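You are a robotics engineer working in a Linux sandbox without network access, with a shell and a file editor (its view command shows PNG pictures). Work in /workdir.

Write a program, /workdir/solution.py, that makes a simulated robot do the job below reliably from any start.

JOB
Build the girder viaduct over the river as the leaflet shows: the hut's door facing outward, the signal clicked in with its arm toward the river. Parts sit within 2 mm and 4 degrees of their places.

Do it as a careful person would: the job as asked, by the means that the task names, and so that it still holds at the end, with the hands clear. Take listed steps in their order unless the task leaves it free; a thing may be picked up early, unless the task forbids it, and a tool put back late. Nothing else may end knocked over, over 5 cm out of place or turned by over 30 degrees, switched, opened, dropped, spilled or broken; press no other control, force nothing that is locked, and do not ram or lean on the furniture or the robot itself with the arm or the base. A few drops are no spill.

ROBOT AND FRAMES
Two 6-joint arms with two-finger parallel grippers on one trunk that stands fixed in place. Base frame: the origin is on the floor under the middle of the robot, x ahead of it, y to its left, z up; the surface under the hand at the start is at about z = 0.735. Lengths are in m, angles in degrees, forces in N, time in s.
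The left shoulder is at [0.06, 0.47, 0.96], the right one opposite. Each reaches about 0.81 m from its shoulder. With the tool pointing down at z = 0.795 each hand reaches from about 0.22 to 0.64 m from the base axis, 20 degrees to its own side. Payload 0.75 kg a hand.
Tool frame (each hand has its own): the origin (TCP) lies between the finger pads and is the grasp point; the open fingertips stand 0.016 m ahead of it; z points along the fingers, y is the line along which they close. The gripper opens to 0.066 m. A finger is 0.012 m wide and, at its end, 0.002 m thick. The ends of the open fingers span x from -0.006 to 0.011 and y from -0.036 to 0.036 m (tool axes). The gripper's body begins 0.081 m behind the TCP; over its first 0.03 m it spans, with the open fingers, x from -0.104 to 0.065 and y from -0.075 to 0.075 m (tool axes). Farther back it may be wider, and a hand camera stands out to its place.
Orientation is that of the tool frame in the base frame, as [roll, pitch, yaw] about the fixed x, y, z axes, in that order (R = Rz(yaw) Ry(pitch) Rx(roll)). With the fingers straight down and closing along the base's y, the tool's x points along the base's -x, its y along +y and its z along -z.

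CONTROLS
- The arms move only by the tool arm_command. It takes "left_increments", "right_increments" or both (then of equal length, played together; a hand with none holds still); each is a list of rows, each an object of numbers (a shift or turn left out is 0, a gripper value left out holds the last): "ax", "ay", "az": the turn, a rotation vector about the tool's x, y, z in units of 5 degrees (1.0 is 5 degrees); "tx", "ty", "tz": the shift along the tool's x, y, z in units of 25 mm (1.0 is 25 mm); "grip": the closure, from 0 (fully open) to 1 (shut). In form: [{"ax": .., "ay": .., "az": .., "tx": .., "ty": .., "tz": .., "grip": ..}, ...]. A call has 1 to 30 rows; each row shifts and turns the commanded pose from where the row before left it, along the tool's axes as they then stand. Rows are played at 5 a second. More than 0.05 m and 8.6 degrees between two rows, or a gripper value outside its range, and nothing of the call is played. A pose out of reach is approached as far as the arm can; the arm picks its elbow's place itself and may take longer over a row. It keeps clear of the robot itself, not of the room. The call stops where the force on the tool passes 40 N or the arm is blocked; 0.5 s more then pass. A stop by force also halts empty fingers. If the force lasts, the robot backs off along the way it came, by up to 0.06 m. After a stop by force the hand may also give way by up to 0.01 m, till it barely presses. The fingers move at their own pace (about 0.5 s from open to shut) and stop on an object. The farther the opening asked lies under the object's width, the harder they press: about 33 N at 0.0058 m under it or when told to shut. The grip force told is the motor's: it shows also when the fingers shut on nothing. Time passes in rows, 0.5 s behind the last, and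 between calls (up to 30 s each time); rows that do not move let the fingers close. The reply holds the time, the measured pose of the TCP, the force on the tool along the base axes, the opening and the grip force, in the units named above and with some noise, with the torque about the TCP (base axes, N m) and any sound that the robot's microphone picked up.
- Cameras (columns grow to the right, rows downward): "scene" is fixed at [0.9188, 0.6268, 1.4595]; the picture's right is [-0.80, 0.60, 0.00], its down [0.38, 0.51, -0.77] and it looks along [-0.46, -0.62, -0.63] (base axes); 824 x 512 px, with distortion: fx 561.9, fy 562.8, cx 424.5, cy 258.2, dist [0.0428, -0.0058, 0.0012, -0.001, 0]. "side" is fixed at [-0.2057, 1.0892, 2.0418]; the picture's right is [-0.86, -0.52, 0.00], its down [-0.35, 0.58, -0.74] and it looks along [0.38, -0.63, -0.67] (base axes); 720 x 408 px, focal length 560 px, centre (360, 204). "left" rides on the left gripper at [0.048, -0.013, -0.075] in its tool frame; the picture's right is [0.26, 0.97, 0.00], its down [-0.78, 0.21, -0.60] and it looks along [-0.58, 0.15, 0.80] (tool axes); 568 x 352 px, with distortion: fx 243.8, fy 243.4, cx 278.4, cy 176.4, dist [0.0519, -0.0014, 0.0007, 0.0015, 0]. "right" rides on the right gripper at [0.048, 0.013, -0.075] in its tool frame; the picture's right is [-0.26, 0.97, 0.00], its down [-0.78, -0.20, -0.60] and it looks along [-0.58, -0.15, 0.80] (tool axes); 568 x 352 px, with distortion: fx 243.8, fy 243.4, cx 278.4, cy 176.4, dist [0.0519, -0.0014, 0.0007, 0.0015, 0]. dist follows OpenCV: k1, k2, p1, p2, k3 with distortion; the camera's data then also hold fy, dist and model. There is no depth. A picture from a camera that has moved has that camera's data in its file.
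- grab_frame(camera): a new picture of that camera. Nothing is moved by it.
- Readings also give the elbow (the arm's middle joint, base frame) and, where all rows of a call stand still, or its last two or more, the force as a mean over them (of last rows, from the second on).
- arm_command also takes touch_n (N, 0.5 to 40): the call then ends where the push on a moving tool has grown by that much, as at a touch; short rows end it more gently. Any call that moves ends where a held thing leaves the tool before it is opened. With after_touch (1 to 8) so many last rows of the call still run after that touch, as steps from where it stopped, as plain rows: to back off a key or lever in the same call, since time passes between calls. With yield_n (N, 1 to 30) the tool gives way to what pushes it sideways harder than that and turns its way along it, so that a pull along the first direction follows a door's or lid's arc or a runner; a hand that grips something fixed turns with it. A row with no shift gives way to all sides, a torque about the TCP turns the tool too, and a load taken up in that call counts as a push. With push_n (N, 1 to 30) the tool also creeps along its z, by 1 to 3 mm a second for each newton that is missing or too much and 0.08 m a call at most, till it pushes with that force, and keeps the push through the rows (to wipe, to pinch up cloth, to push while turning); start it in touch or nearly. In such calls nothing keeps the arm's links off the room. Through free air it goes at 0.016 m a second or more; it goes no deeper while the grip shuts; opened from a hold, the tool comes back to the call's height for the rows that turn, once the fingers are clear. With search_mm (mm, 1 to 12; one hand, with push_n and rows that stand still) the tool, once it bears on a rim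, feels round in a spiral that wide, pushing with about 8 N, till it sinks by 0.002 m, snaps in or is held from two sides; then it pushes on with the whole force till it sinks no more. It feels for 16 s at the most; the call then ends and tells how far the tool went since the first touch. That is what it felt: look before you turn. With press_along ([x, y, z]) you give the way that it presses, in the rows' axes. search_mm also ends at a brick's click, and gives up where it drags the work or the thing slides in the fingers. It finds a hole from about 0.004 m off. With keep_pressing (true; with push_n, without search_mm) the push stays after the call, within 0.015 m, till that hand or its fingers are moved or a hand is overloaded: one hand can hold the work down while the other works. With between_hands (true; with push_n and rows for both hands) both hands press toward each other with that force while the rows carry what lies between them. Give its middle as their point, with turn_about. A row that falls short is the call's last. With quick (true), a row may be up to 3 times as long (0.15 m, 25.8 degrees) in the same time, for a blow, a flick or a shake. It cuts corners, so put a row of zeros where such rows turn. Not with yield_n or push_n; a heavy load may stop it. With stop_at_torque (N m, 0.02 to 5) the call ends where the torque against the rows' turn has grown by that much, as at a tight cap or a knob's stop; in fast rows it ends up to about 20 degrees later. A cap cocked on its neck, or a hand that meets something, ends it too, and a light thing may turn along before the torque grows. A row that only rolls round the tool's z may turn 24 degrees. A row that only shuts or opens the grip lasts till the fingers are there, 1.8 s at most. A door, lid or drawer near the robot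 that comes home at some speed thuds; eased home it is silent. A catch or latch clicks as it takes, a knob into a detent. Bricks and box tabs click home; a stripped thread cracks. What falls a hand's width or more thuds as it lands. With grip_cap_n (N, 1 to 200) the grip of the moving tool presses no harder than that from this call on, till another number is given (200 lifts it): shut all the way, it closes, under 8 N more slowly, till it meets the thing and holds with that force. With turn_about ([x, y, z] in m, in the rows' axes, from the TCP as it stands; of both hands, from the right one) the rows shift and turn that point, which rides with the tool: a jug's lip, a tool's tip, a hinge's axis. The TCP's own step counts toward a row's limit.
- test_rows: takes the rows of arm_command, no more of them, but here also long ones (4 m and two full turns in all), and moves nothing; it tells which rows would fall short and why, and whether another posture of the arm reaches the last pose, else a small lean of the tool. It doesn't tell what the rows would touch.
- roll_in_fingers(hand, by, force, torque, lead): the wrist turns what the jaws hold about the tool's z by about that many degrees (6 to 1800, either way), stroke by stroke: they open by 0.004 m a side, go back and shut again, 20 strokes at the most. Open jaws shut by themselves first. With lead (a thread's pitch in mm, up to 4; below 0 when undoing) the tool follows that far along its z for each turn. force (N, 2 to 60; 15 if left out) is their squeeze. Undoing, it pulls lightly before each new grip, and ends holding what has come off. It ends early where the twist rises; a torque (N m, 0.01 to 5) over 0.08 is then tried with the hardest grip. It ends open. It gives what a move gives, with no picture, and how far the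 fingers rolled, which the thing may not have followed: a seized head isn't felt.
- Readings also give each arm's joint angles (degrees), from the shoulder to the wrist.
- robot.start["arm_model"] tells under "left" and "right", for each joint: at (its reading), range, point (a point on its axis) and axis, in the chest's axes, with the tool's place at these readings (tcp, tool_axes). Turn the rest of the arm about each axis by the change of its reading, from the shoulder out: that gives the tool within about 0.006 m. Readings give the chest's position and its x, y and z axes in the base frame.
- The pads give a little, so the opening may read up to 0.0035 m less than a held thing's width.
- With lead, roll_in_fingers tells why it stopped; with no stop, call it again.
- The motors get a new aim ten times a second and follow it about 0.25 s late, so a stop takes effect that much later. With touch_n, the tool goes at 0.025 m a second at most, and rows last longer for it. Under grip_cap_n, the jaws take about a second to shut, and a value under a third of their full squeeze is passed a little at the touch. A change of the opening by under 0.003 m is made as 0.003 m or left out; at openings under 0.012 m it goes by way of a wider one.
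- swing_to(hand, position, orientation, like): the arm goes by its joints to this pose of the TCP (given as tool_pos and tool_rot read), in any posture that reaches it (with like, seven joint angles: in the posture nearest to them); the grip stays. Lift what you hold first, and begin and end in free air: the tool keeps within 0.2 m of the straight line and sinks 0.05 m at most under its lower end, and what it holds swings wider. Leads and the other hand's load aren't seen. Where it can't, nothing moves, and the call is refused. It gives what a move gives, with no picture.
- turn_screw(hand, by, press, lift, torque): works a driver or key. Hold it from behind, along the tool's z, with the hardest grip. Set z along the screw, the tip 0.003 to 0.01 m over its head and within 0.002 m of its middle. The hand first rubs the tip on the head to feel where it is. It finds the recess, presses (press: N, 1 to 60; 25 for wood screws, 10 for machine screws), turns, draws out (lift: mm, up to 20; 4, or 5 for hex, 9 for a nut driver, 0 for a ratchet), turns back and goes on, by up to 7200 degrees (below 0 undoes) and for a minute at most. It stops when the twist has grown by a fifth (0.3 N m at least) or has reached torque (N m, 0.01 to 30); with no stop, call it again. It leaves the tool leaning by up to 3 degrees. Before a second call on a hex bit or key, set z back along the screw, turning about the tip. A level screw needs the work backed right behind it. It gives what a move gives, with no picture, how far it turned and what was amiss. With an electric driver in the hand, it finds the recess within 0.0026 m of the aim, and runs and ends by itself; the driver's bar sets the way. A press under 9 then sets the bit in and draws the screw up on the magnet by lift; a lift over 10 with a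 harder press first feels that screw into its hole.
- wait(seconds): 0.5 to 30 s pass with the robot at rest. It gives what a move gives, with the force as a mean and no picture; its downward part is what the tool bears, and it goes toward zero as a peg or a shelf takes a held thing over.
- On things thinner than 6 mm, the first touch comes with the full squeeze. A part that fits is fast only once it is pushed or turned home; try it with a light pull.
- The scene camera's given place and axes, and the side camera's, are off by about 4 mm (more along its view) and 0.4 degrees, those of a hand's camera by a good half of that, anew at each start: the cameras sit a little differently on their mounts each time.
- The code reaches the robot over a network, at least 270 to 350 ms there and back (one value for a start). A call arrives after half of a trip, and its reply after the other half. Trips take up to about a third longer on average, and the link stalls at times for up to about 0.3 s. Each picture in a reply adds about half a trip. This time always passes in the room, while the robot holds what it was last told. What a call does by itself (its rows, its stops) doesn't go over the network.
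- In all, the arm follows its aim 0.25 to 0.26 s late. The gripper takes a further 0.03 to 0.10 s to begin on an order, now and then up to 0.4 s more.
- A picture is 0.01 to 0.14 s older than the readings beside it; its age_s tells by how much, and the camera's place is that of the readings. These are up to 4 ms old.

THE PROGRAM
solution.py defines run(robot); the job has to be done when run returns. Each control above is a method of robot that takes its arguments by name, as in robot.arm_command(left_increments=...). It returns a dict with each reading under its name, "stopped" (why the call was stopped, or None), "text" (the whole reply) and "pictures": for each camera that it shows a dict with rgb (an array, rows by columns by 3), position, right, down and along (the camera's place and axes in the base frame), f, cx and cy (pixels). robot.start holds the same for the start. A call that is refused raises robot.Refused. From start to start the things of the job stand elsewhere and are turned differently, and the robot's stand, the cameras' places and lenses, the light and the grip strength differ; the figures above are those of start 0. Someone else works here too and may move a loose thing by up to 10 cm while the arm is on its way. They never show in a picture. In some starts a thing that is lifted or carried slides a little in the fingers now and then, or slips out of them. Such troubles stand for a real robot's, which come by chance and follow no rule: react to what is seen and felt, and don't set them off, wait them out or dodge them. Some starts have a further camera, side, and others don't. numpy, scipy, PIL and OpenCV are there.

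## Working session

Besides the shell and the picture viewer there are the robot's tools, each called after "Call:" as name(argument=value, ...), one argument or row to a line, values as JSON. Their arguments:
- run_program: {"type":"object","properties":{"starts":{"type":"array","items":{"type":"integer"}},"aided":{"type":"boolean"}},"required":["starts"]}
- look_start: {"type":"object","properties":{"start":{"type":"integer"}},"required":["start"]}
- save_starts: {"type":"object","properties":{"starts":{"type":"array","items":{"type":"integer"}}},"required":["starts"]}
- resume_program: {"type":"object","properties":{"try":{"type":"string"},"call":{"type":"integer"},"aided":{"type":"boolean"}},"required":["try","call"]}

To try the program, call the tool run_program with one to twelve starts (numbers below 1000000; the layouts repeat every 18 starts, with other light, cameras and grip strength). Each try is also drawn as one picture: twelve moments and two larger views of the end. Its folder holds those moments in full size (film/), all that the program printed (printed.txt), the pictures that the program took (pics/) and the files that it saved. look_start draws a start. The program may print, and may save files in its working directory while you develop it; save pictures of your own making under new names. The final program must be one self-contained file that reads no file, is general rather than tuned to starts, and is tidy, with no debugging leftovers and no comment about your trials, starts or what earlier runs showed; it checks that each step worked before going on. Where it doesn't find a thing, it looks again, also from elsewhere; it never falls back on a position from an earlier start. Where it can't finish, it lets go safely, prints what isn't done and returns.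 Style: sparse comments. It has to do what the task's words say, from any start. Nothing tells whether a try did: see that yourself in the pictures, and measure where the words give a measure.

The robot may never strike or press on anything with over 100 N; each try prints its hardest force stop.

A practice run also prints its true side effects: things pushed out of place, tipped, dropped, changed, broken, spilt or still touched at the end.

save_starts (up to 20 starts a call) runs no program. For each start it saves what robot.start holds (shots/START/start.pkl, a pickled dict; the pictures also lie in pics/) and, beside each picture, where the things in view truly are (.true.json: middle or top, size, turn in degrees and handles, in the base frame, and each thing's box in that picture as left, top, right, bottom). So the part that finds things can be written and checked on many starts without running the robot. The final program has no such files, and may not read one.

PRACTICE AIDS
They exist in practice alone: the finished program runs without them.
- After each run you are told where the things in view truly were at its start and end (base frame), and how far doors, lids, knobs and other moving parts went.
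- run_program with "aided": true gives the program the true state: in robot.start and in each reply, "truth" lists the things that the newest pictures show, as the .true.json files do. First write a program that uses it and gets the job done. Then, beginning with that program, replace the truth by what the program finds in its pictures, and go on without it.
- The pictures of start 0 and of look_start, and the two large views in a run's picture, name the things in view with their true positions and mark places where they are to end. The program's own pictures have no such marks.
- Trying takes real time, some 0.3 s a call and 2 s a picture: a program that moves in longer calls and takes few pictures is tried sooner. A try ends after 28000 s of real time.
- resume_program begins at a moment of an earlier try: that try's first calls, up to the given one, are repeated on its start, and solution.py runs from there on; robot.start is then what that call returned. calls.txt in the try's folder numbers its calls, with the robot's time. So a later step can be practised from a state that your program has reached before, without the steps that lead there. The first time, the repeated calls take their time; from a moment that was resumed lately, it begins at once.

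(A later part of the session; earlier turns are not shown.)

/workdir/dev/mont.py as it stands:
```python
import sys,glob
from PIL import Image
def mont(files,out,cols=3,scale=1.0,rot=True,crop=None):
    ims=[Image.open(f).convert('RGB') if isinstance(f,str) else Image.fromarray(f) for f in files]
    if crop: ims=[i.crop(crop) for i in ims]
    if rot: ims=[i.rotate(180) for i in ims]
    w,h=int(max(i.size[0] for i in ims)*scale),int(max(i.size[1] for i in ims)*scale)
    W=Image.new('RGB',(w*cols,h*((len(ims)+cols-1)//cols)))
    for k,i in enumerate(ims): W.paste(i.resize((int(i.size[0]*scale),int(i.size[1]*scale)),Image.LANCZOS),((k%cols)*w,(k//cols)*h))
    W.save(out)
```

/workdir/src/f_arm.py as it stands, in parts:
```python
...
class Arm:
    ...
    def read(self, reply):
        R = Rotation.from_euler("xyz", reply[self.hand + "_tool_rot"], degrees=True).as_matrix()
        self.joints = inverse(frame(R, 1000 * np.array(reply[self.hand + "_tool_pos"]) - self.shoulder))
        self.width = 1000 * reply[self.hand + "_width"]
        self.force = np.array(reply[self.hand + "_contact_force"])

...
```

```bash
cd /workdir; cat src/g_world.py dev/lib.py dev/mini.py; cat /tmp/t1.py
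```

```text
# ---------------------------------------------------------------- the world, as a Kalman filter

SLACK = np.array([0.03, 0.03, 0.04, 0.06, 0.06, 0.1]) * DEG
SEEN = 0.42  # share of its edges that a thing must show to count as seen
ENOUGH = 9  # edge points needed to tell either way


class Body(Rigid):
    def __init__(self, kind, local=None, arm=None, model=None):
        super().__init__(local, arm)
        self.kind, self.model = kind, model or MODELS[kind]
        self.place = None
        self.support = None  # in the last picture, if that could tell


class World:
    """Estimates the arms' errors, the cameras' places and the things' poses together."""

    def __init__(self, start):
        self.rng = np.random.default_rng(0)
        self.P = np.zeros((0, 0))
        self.rigids = []
        self.arms = {hand: Arm(hand, start) for hand in HANDS}
        self.cameras, self.jaws = {}, {}
        for hand, arm in self.arms.items():
            arm.slot = self.extend(np.diag(np.r_[np.array([1, 1, 1, 3, 3, 4.5]) * DEG, SLACK] ** 2))
            self.add(arm.base, spread((8, 8, 3), (0.4, 0.4, 0.1)))
            self.cameras[hand] = self.add(arm.camera, self.mounting(arm.camera, 2, 0.25))
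            self.jaws[hand] = [self.add(Body("finger", T, arm, FINGERS[s]), spread(0.25, 0.5))
                               for s in SIDES for T in [frame(None, (0, s * arm.width / 2, 0))]]
        for name in set(start["pictures"]) - set(HANDS):
            camera = Rigid(given_pose(start["pictures"][name]))
            self.cameras[name] = self.add(camera, self.mounting(camera, 4, 0.45))
        self.river, self.board = (self.add(Body(kind), np.zeros((6, 6))) for kind in ("river scene", "board"))
        self.parts = [self.add(Body(kind), np.zeros((6, 6))) for kind, count in KIT.items() for _ in range(count)]

    @staticmethod
    def mounting(camera, mm, deg):
        turn = twice(camera.local[:3, :3])
        return turn @ spread((mm, mm, 2 * mm), deg) @ turn.T

    def extend(self, cov):
        n = len(self.P)
        self.P = np.pad(self.P, (0, len(cov)))
        self.P[n:, n:] = cov
        return slice(n, len(self.P))

    def add(self, rigid, cov):
        rigid.slot = self.extend(cov)
        self.rigids.append(rigid)
        return rigid

    def bodies(self):
        return [b for b in [self.river, self.board] + self.parts if b.local is not None]

    def scenery(self, camera, without=()):
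        posed = [(b.model, b.pose) for b in self.bodies() if b not in without]
        if self.board.local is not None:
            posed.append((MODELS["leaflet"], self.board.pose))
        return posed + [solid for hand, arm in self.arms.items() for solid in arm.solids(hand == camera)]

    def tool_motion(self, arm):
        A = np.zeros((6, len(self.P)))
        A[:, arm.slot] = np.tile(arm.jacobian(), 2)
        A[:, arm.base.slot] = carry(arm.pose()[:3, 3] - arm.base.local[:3, 3])
        return A

    def motion(self, rigid):
        """The nudge of this pose for each change of the state."""
        A, turn = np.zeros((6, len(self.P))), np.eye(6)
        if rigid.arm:
            tool = rigid.arm.pose()
            A, turn = carry(rigid.pose[:3, 3] - tool[:3, 3]) @ self.tool_motion(rigid.arm), twice(tool[:3, :3])
        A[:, rigid.slot] = turn
        return A

    def relative(self, rigid, other):
        return self.motion(rigid) - carry(rigid.pose[:3, 3] - other.pose[:3, 3]) @ self.motion(other)

    def doubt(self, body, other=None):
        """How far this body's ends may be from where they are thought to be, against the river or another thing."""
        A = self.relative(body, other or self.river)
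        variance = np.diag(A @ self.P @ A.T)
        return np.sqrt(variance[:3].sum() + variance[3:].sum() * min(body.model.radius, 60) ** 2 / 2)

    def shift(self, dx):
        for arm in self.arms.values():
            arm.bias, arm.slack = np.array([arm.bias, arm.slack]) + dx[arm.slot].reshape(2, 6)
        for rigid in self.rigids:
            if rigid.local is not None:
                rigid.local = nudged(rigid.local, dx[rigid.slot])

    def redefine(self, rigid, A, cov):
        """Makes this pose's error A times the state's, plus fresh noise."""
        F = np.eye(len(self.P))
        F[rigid.slot] = A
        self.P = F @ self.P @ F.T
        self.P[rigid.slot, rigid.slot] += cov

    def put(self, body, pose, cov, beside=None):
        body.local, body.arm = pose, None
        A = carry(pose[:3, 3] - beside.pose[:3, 3]) @ self.motion(beside) if beside else 0
        self.redefine(body, A, cov)

    def loosen(self, body, cov):
        """Allows for a nudge, given in the base frame, that may have happened."""
        turn = twice(body.arm.pose()[:3, :3].T) if body.arm else np.eye(6)
        self.P[body.slot, body.slot] += turn @ cov @ turn.T

    def attach(self, body, arm):
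        tool, pose = arm.pose(), body.pose
        A = twice(tool[:3, :3].T) @ (self.motion(body) - carry(pose[:3, 3] - tool[:3, 3]) @ self.tool_motion(arm))
        body.local, body.arm, arm.held = inv(tool) @ pose, arm, body
        self.redefine(body, A, 0)

    def detach(self, body):
        A = self.motion(body)
        body.local, body.arm.held = body.pose, None
        body.arm = None
        self.redefine(body, A, 0)

    def assume(self, A, value, sigma):
        """Takes it as measured that A times the state's error is this value."""
        gain = np.linalg.solve(A @ self.P @ A.T + np.diag(np.square(sigma)), A @ self.P).T
        self.shift(gain @ value)
        self.P = self.P - gain @ A @ self.P

    def read(self, reply):
        """Takes in the motors' readings; what is loose in a joint changes as that joint moves."""
        for arm in self.arms.values():
            before = arm.joints
            arm.read(reply)
            kept = np.exp(-np.abs(arm.joints - before) / (25 * DEG))
            k = np.arange(arm.slot.start + 6, arm.slot.stop)
            self.P[k] *= kept[:, None]
            self.P[:, k] *= kept
            self.P[k, k] += SLACK ** 2 * (1 - kept ** 2)
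            arm.slack = arm.slack * kept

    def sight(self, view, camera, bodies):
        eye = self.cameras[camera]
        view.pose = eye.pose
        stage = Stage(view, self.scenery(camera))
        seen = [(b, Edges(stage, b.model, b.pose)) for b in bodies]
        return [(b, edges, self.relative(b, eye)) for b, edges in seen if len(edges) > 2]

    def fit(self, sightings, total, widths):
        """The change of state that fits these edges, when the state has already been changed by total."""
        dx, H = np.zeros(len(self.P)), 0
        for width in widths:
            H, g = np.zeros_like(self.P), np.zeros(len(self.P))
            for _, edges, A in sightings:
                weight, target = edges.information(edges.jacobian @ (A @ dx), width)
                own = edges.jacobian.T @ (edges.jacobian * weight[:, None])
                blunt = np.linalg.inv(np.eye(6) + own @ spread(0.04, 0.03))
                H += A.T @ (blunt @ own @ A)
                g += A.T @ (blunt @ (edges.jacobian.T @ (weight * target)))
            dx = np.linalg.solve(np.eye(len(H)) + self.P @ H, self.P @ g - total)
        return dx, H

    def track(self, view, camera, bodies):
        """Fits these bodies to a picture; tells the share of their edges found, or None if too few are in view."""
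        sightings = self.sight(view, camera, bodies)
        if sum(edges.contrast.sum() for _, edges, _ in sightings) < ENOUGH:
            return None
        body, edges, A = max(sightings, key=lambda s: len(s[1]))
        cov = A @ self.P @ A.T + spread(0.01, 0.01)
        wander = np.sqrt(np.mean(np.concatenate([((e.jacobian @ (B @ self.P @ B.T)) * e.jacobian).sum(1)
                                                 for _, e, B in sightings])))
        starts = [np.zeros(6)]
        if wander > 1.1:
            starts = sweep([s[1] for s in sightings], body.pose[:3, 3], cov, self.rng)[0][:3]
        results = []
        for d in starts:
            total = self.P @ A.T @ np.linalg.solve(cov, d)
            self.shift(total)
            for reach, widths in ((4, (1.8, 1.4, 1.1)), (2.5, (1, 0.8, 0.7)))[int(wander < 0.5):]:
                seen = [(b, e.measure(reach), B) for b, e, B in self.sight(view, camera, bodies)]
                dx, H = self.fit(seen, total, widths)
                self.shift(dx)
                total = total + dx
            shares = np.array([(e.support(e.jacobian @ (B @ dx)), e.contrast.sum()) for _, e, B in seen]).reshape(-1, 2)
            share = shares[:, 0] @ shares[:, 1] / (shares[:, 1].sum() + 1e-9)
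            strain = (A @ total) @ np.linalg.solve(cov, A @ total)
            results.append((share - 0.002 * strain, share, total, H, seen, shares))
            self.shift(-total)
        _, share, total, H, seen, shares = max(results, key=lambda r: r[0])
        for (b, _, _), (own, mass) in zip(seen, shares):
            b.support = own if mass >= ENOUGH else None
        if share >= SEEN:
            self.shift(total)
            self.P = np.linalg.solve(np.eye(len(H)) + self.P @ H, self.P)
            self.P = (self.P + self.P.T) / 2
        view.pose = self.cameras[camera].pose
        return share

    def observe(self, view, camera):
        """Takes in a picture: first the things that are well known, then the others one by one."""
        bodies = self.bodies()
        for b in bodies:
            b.support = None
            if b is not self.river:
                self.loosen(b, spread(0.015, 0.015))
        firm = [b for b in bodies if not b.arm and self.doubt(b) < 1]
        share = self.track(view, camera, firm)
        for b in bodies:
            if b not in firm:
                self.track(view, camera, [b])
        return share
import sys,pickle,os,time,glob,json
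D='/workdir/'
for f in sorted(glob.glob(D+'src/*.py')): exec(compile(open(f).read(),f,'exec'))
np.set_printoptions(suppress=True,precision=2,linewidth=190)
sys.path.insert(0,D+'dev')
from mont import mont
def draw(v,E,box=None,s=1):
    x0,y0,x1,y1=box or (0,0,*v.size); im=cv2.resize(v.rgb[y0:y1,x0:x1],None,fx=s,fy=s,interpolation=cv2.INTER_CUBIC); im=(255*(im.clip(0,255)/255)**.75).astype(np.uint8)
    for e in E:
        w=e.match(np.zeros(len(e)),.8)[0] if hasattr(e,'credit') else np.ones(len(e))
        for q,c in zip(e.pixel,w): cv2.circle(im,tuple(((q-(x0,y0)+.5)*s*4-2).astype(int)),3 if s<1.6 else 5,(255,0,255) if c>.4 else (0,255,255),-1,cv2.LINE_AA,2)
    return im
def overlay(w,v,cam,box=None,s=1):
    return draw(v,[e.measure(2.5) for _,e,_ in w.sight(v,cam,w.bodies())],box,s)
def deg(d): return np.r_[d[:3],d[3:]/DEG]
NAMES={'long track deck':'long deck','short track deck':'short deck','brick hut':'hut','semaphore signal':'signal'}
def truth(s):
    th={}
    for f in glob.glob(D+f'shots/{s%18}/pics/000_*.true.json'):
        for t in json.load(open(f))['things']: th[(t['name'],tuple(t['centre']))]=t
    return [dict(t,kind=NAMES.get(t['name'],t['name']),p=np.array(t['centre'])*1000) for k,t in sorted(th.items())]
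RIV={0:(605,-50),1:(505,0),7:(505,0),2:(555,50),17:(555,50),3:(505,50),4:(505,50),5:(505,50),13:(505,50),6:(505,100),8:(455,-50),9:(555,0),10:(555,0),11:(605,150),12:(555,100),14:(555,150),15:(505,-50),16:(505,-50)}
import numpy as np, time, pickle
from scipy.spatial.transform import Rotation as Rot
def pose(r,h):
    T=np.eye(4); T[:3,:3]=Rot.from_euler('xyz',r[h+'_tool_rot'],degrees=True).as_matrix(); T[:3,3]=r[h+'_tool_pos']; return T
def mk(p,yaw=0,pitch=0,roll=0):
    T=np.eye(4); T[:3,:3]=Rot.from_euler('z',yaw,degrees=True).as_matrix()@Rot.from_euler('y',-pitch,degrees=True).as_matrix()@Rot.from_euler('x',roll,degrees=True).as_matrix()@np.diag([-1,1,-1.]); T[:3,3]=p; return T
def rows(A,B,step=0.03,ang=7,grip=None):
    rv=Rot.from_matrix(A[:3,:3].T@B[:3,:3]).as_rotvec(); d=B[:3,3]-A[:3,3]
    n=int(max(1,np.ceil(np.linalg.norm(d)/step),np.ceil(np.degrees(np.linalg.norm(rv))/ang)))
    out=[]; R=A[:3,:3].copy()
    for i in range(n):
        t=R.T@d/n/0.025; a=np.degrees(rv)/n/5
        r=dict(tx=t[0],ty=t[1],tz=t[2],ax=a[0],ay=a[1],az=a[2])
        if grip is not None: r['grip']=grip
        out.append({k:float(v) for k,v in r.items()}); R=R@Rot.from_rotvec(rv/n).as_matrix()
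    return out
class Bot:
    def __init__(s,robot):
        s.r=robot; s.last=robot.start; s.cmd={h:pose(robot.start,h) for h in('left','right')}
    def go(s,h,T,**k):
        kw={a:k.pop(a) for a in ('step','ang','grip') if a in k}
        R=rows(s.cmd[h],T,**kw)
        while R:
            s.last=s.r.arm_command(**{h+'_increments':R[:30]},**k); R=R[30:]
        s.cmd[h]=T.copy(); P=pose(s.last,h)
        print(h,'t',s.last['clock'],'to',T[:3,3].round(4),'err mm',((P-T)[:3,3]*1000).round(1),'deg',np.degrees(Rot.from_matrix(P[:3,:3]@T[:3,:3].T).as_rotvec()).round(1),'F',s.last[h+'_contact_force'],s.last['stopped'],list(s.last.get('pictures',{})))
        return s.last
def rx(a): c,s=np.cos(a),np.sin(a); return np.array([[1,0,0],[0,c,-s],[0,s,c]])
def ry(a): c,s=np.cos(a),np.sin(a); return np.array([[c,0,s],[0,1,0],[-s,0,c]])
def rz(a): c,s=np.cos(a),np.sin(a); return np.array([[c,-s,0],[s,c,0],[0,0,1]])
SH={'left':np.array([.06,.47,.96]),'right':np.array([.06,-.47,.96])}
L1=np.hypot(.06,.3); A1=np.arctan2(.06,.3); L2=.3; L3=.1997
TOOL=np.array([[0,0,1],[0,1,0],[-1,0,0.]])
def fk(h,q):
    s=-1 if h=='left' else 1; q=np.radians(q)
    R=rz(s*q[0])@ry(q[1]); e=SH[h]+R@[.06,0,.3]; R=R@ry(q[3]-np.pi/2); w=e+R[:,0]*L2
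    R=R@rx(s*q[4])@ry(q[5])@rx(s*q[6])@TOOL
    T=np.eye(4); T[:3,:3]=R; T[:3,3]=w+R[:,2]*L3; return T
def ik(h,T):
    s=-1 if h=='left' else 1
    w=T[:3,3]-T[:3,2]*L3-SH[h]; az=np.arctan2(w[1],w[0]); r=np.hypot(w[0],w[1]); d=np.hypot(r,w[2])
    if d>L1+L2-1e-4: return None
    a=np.arccos((L1*L1+d*d-L2*L2)/(2*L1*d)); b=np.arccos((L1*L1+L2*L2-d*d)/(2*L1*L2))
    q2=np.arctan2(r,w[2])-a-A1; q4=np.pi-b+A1
    M=(rz(az)@ry(q2+q4-np.pi/2)).T@T[:3,:3]@TOOL.T
    q6=np.arccos(np.clip(M[0,0],-1,1)); q5=np.arctan2(M[1,0],-M[2,0]); q7=np.arctan2(M[0,1],M[0,2])
    q=np.degrees([s*az,q2,0,q4,s*q5,q6,s*q7])
    if q[1]>69.5 or q[5]>125 or abs(q[6])>174 or abs(q[4])>174: return None
    return q
def camT(h):
    s=1 if h=='left' else -1
    al=np.array([-.58,.15*s,.80]); al/=np.linalg.norm(al); r=np.array([.26*s,.97,0]); r-=al*(r@al); r/=np.linalg.norm(r)
    T=np.eye(4); T[:3,:3]=np.c_[r,np.cross(al,r),al]; T[:3,3]=[.048,-.013*s,-.075]; return T
def view(h,target,dist,az,el,up=30):
    """tool pose whose camera sees target `up` degrees above the picture's middle, looking along azimuth az, el degrees down"""
    e=np.radians(el); a=np.radians(az); d=np.array([np.cos(e)*np.cos(a),np.cos(e)*np.sin(a),-np.sin(e)])
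    r=np.array([-np.sin(a),np.cos(a),0]); R=np.c_[r,np.cross(d,r),d]@rx(-np.radians(up))
    C=np.eye(4); C[:3,:3]=R; C[:3,3]=np.array(target)-d*dist
    return C@np.linalg.inv(camT(h))
def shoot(b,h,target,dist,azs,el,up=25,tag=''):
    for az in azs:
        T=view(h,target,dist,az,el,up)
        if ik(h,T) is not None:
            P=b.cmd[h]
            if np.linalg.norm(P[:3,3]-T[:3,3])>0.06 and min(P[2,3],T[2,3])<0.88:
                U=P.copy(); U[2,3]=max(0.9,P[2,3]); V=T.copy(); V[2,3]=max(0.9,T[2,3])
                if ik(h,U) is not None and ik(h,V) is not None: b.go(h,U); b.go(h,V)
            b.go(h,T); b.r.wait(seconds=0.5); r=b.r.grab_frame(camera=h); print('SHOT',tag,target,dist,az,el,T[:3,3].round(3)); return r
    print('none',tag,target)
def jrows(h,q0,q1,step=0.035,ang=7):
    n=1
    while True:
        Ts=[fk(h,q0+(q1-q0)*i/n) for i in range(n+1)]; out=[]; ok=True
        for A,B in zip(Ts,Ts[1:]):
            t=A[:3,:3].T@(B-A)[:3,3]; a=np.degrees(Rot.from_matrix(A[:3,:3].T@B[:3,:3]).as_rotvec())
            if np.linalg.norm(t)>step or np.linalg.norm(a)>ang: ok=False; break
            out.append(dict(zip(('tx','ty','tz','ax','ay','az'),map(float,np.r_[t/.025,a/5]))))
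        if ok and np.abs(q1-q0).max()/n<10: return out
        n+=1
def goq(b,h,q,**k):
    q0=ik0(h,b.cmd[h]); R=jrows(h,q0,q,**k)
    while R:
        b.last=b.r.arm_command(**{h+'_increments':R[:30]}); R=R[30:]
        if b.last['stopped'] or 'out of reach' in b.last['text']: print('TROUBLE',b.last['text']); raise SystemExit
    b.cmd[h]=fk(h,q)
def ik0(h,T):
    s=-1 if h=='left' else 1
    w=T[:3,3]-T[:3,2]*L3-SH[h]; az=np.arctan2(w[1],w[0]); r=np.hypot(w[0],w[1]); d=min(np.hypot(r,w[2]),L1+L2-1e-6)
    a=np.arccos((L1*L1+d*d-L2*L2)/(2*L1*d)); b=np.arccos((L1*L1+L2*L2-d*d)/(2*L1*L2))
    q2=np.arctan2(r,w[2])-a-A1; q4=np.pi-b+A1
    M=(rz(az)@ry(q2+q4-np.pi/2)).T@T[:3,:3]@TOOL.T
    q6=np.arccos(np.clip(M[0,0],-1,1)); q5=np.arctan2(M[1,0],-M[2,0]); q7=np.arctan2(M[0,1],M[0,2])
    return np.degrees([s*az,q2,0,q4,s*q5,q6,s*q7])
def good(q): return q is not None and q[5]>18 and abs(q[4])<110 and abs(q[6])<165 and q[1]<68 and q[3]>20
def shoot2(b,h,T):
    q=ik(h,T)
    if not good(q): return None
    U=b.cmd[h].copy(); U[2,3]=max(U[2,3],0.91); V=T.copy(); V[2,3]=max(V[2,3],0.91)
    qv=ik(h,V)
    if not good(qv): return None
    qu=ik0(h,U); lo=min(fk(h,qu+(qv-qu)*t)[2,3] for t in np.linspace(0,1,20))
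    if lo<0.88: return None
    for x in (qu,qv,q): goq(b,h,x)
    b.last=b.r.wait(seconds=0.5); return b.r.grab_frame(camera=h)['pictures'][h]
exec(open('/workdir/dev/lib.py').read())
start=pickle.load(open(D+'shots/8/start.pkl','rb')); V=pickle.load(open(D+'runs/005_start8/views.pkl','rb'))[:95]
_,cams,poses,_=pickle.load(open(D+'dev/ba.pkl','rb'))
w=World(start)
R=frame(rot(2,-np.pi/2),(455,-50,744))
w.put(w.river,R,spread((.01,.01,.01),.001)); w.put(w.board,R,spread((.3,.3,.02),(.01,.01,.1)),w.river)
for b,T in zip(w.parts,poses[2:]):
    T=frame(rot(2,np.arctan2(T[1,0],T[0,0])),(*T[:2,3],744)); w.put(b,nudged(T,np.r_[w.rng.normal(0,1,2),0,0,0,w.rng.normal()*DEG]),spread((1.5,1.5,.1),(.1,.1,1.5)),w.river)
for h in HANDS:
    t=time.time(); print(h,w.track(View(start['pictures'][h]),h,w.jaws[h]),w.arms[h].camera.local[:3,3],time.time()-t)
for c in ('scene','side','left','right'):
    t=time.time(); print(c,w.observe(View(start['pictures'][c]),c),time.time()-t)
out=[]
for i,(tag,h,pic,r,cmd) in enumerate(V):
    t=time.time(); w.read(r); v=View(pic); before=w.cameras[h].pose; A=w.relative(w.cameras[h],w.river); sd=np.sqrt(np.diag(A@w.P@A.T)); s=w.observe(v,h)
    print(i,tag,s and round(s,2),'inn',deg(offset(before,v.pose)),'sd',deg(sd)[[0,1,2,5]],'vs ba',deg(offset(cams[i],v.pose))[:3],round(time.time()-t,2),[(b.kind[:7],round(b.support,2)) for b in w.bodies() if b.support is not None and b.support<.42])
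    out.append(v.pose)
for b in w.bodies(): print(b.kind,b.pose[:3,3],logm(b.pose[:3,:3])/DEG,round(w.doubt(b),2))
for a in w.arms.values(): print(a.bias/DEG,a.base.local[:3,3],logm(a.base.local[:3,:3])/DEG,a.camera.local[:3,3])
pickle.dump((out,[b.pose for b in w.bodies()]),open('/tmp/ekf.pkl','wb'))
```

View /workdir/start0/pics/000_scene.png

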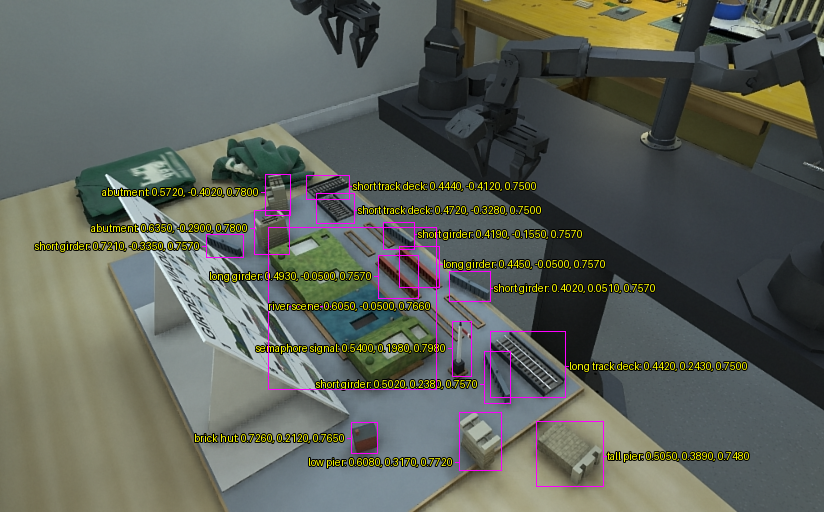

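```bash
cd /workdir; ls shots/0 shots/0/pics runs runs/008_start8; cat dev/show.py dev/mont.py; python -c "
import json
j=json.load(open('shots/0/pics/000_scene.true.json'))
print(j.keys())
for t in j['things'][:30]: print(t)
"
```

```text
runs:
002_start8
003_start8
004_start8
005_start8
006_start8
007_start8
008_start8

runs/008_start8:
calls.txt
exp.pkl
film
film.png
log.txt
pics
printed.txt
solution.py

shots/0:
pics
start.pkl

shots/0/pics:
000_left.json
000_left.png
000_left.true.json
000_right.json
000_right.png
000_right.true.json
000_scene.json
000_scene.png
000_scene.true.json
000_side.json
000_side.png
000_side.true.json
import json,glob,sys
for s in map(int,sys.argv[1:]):
    th={}
    L=[]
    for c in ['scene','side','left','right']:
        try: d=json.load(open(f'shots/{s}/pics/000_{c}.true.json'))
        except: continue
        L.append(c)
        for t in d['things']:
            k=(t['name'],tuple(t['centre']))
            th.setdefault(k,[t,[]])[1].append(c[:2])
    print('--- start',s, json.load(open(f'shots/{s}/pics/000_scene.json'))['position'], 'side' in L)
    out=[]
    for k,(t,c) in sorted(th.items()):
        n=''.join(w[0] for w in t['name'].split()[:3])
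        x,y,z=t['centre']
        out.append(f"{n} {x*1000:.0f},{y*1000:.0f} y{t.get('yaw',999):.0f}"+(f" z{z} T{t['tilt']}" if t.get('tilt') else '')+('' if 'sc' in c else ' NOTSC'))
        if 'yaw' not in t: out.append(str(t))
    print('; '.join(out))
import sys,glob
from PIL import Image
def mont(files,out,cols=3,scale=1.0,rot=True,crop=None):
    ims=[Image.open(f).convert('RGB') if isinstance(f,str) else Image.fromarray(f) for f in files]
    if crop: ims=[i.crop(crop) for i in ims]
    if rot: ims=[i.rotate(180) for i in ims]
    w,h=int(max(i.size[0] for i in ims)*scale),int(max(i.size[1] for i in ims)*scale)
    W=Image.new('RGB',(w*cols,h*((len(ims)+cols-1)//cols)))
    for k,i in enumerate(ims): W.paste(i.resize((int(i.size[0]*scale),int(i.size[1]*scale)),Image.LANCZOS),((k%cols)*w,(k//cols)*h))
    W.save(out)
dict_keys(['time_s', 'things'])
{'name': 'tall pier', 'centre': [0.505, 0.389, 0.748], 'size': [0.028, 0.052, 0.072], 'yaw': -85.0, 'tilt': 87, 'foot_top_z': [0.732, 0.764], 'box': [536, 421, 603, 486]}
{'name': 'low pier', 'centre': [0.608, 0.317, 0.772], 'size': [0.028, 0.052, 0.056], 'yaw': 1.0, 'tilt': 0, 'foot_top_z': [0.744, 0.8], 'box': [459, 412, 501, 470]}
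{'name': 'abutment', 'centre': [0.635, -0.29, 0.78], 'size': [0.038, 0.053, 0.072], 'yaw': 90.0, 'tilt': 0, 'foot_top_z': [0.744, 0.816], 'box': [254, 210, 289, 254]}
{'name': 'abutment', 'centre': [0.572, -0.402, 0.78], 'size': [0.038, 0.053, 0.072], 'yaw': 165.0, 'tilt': 0, 'foot_top_z': [0.744, 0.816], 'box': [265, 174, 290, 215]}
{'name': 'long girder', 'centre': [0.445, -0.05, 0.757], 'size': [0.122, 0.008, 0.026], 'yaw': -90.0, 'tilt': 0, 'foot_top_z': [0.744, 0.77], 'box': [399, 246, 439, 287]}
{'name': 'short girder', 'centre': [0.402, 0.051, 0.757], 'size': [0.087, 0.008, 0.026], 'yaw': -76.0, 'tilt': 0, 'foot_top_z': [0.744, 0.77], 'box': [449, 271, 490, 301]}
{'name': 'short girder', 'centre': [0.419, -0.155, 0.757], 'size': [0.087, 0.008, 0.026], 'yaw': -84.0, 'tilt': 0, 'foot_top_z': [0.744, 0.77], 'box': [383, 222, 414, 249]}
{'name': 'long girder', 'centre': [0.493, -0.05, 0.757], 'size': [0.122, 0.008, 0.026], 'yaw': -90.0, 'tilt': 0, 'foot_top_z': [0.744, 0.77], 'box': [378, 255, 418, 298]}
{'name': 'short girder', 'centre': [0.502, 0.238, 0.757], 'size': [0.087, 0.008, 0.026], 'yaw': 71.0, 'tilt': 0, 'foot_top_z': [0.744, 0.77], 'box': [484, 351, 510, 403]}
{'name': 'short girder', 'centre': [0.721, -0.335, 0.757], 'size': [0.087, 0.008, 0.026], 'yaw': -67.0, 'tilt': 0, 'foot_top_z': [0.744, 0.77], 'box': [206, 234, 243, 257]}
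{'name': 'long track deck', 'centre': [0.442, 0.243, 0.75], 'size': [0.123, 0.044, 0.012], 'yaw': -90.0, 'tilt': 0, 'foot_top_z': [0.744, 0.756], 'box': [490, 331, 565, 397]}
{'name': 'short track deck', 'centre': [0.472, -0.328, 0.75], 'size': [0.087, 0.044, 0.012], 'yaw': -90.0, 'tilt': 0, 'foot_top_z': [0.744, 0.756], 'box': [316, 193, 354, 223]}
{'name': 'short track deck', 'centre': [0.444, -0.412, 0.75], 'size': [0.087, 0.044, 0.012], 'yaw': -179.0, 'tilt': 0, 'foot_top_z': [0.744, 0.756], 'box': [306, 175, 349, 199]}
{'name': 'brick hut', 'centre': [0.726, 0.212, 0.765], 'size': [0.032, 0.022, 0.043], 'yaw': -17.0, 'tilt': 0, 'foot_top_z': [0.744, 0.787], 'box': [351, 422, 377, 453]}
{'name': 'semaphore signal', 'centre': [0.54, 0.198, 0.798], 'size': [0.029, 0.014, 0.108], 'yaw': -90.0, 'tilt': 0, 'foot_top_z': [0.744, 0.852], 'box': [452, 321, 471, 376]}
{'name': 'river scene', 'centre': [0.605, -0.05, 0.766], 'size': [0.372, 0.124, 0.045], 'yaw': -90.0, 'tilt': 0, 'foot_top_z': [0.744, 0.789], 'box': [268, 227, 436, 389]}
```

```bash
cd /workdir; cat > /tmp/m.py <<'E'
exec(open('/workdir/dev/lib.py').read())
ims=[]
for s in range(18):
    st=pickle.load(open(D+f'shots/{s}/start.pkl','rb')); ims.append(np.asarray(st['pictures']['scene']['rgb']))
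    if s==0: print({k:v for k,v in st['pictures']['left'].items() if k!='rgb'})
mont(ims,'/tmp/a.png',cols=4,scale=.58,rot=False)
E
python /tmp/m.py
```

```text
{'position': array([0.3 , 0.04, 1.04]), 'right': array([-0.25,  0.97,  0.02]), 'down': array([0.78, 0.19, 0.59]), 'along': array([ 0.57,  0.16, -0.81]), 'f': 243.8, 'cx': 278.4, 'cy': 176.4, 'fy': 243.4, 'dist': array([ 0.05, -0.  ,  0.  ,  0.  ,  0.  ]), 'model': 'radial', 'age_s': 0.038}
```

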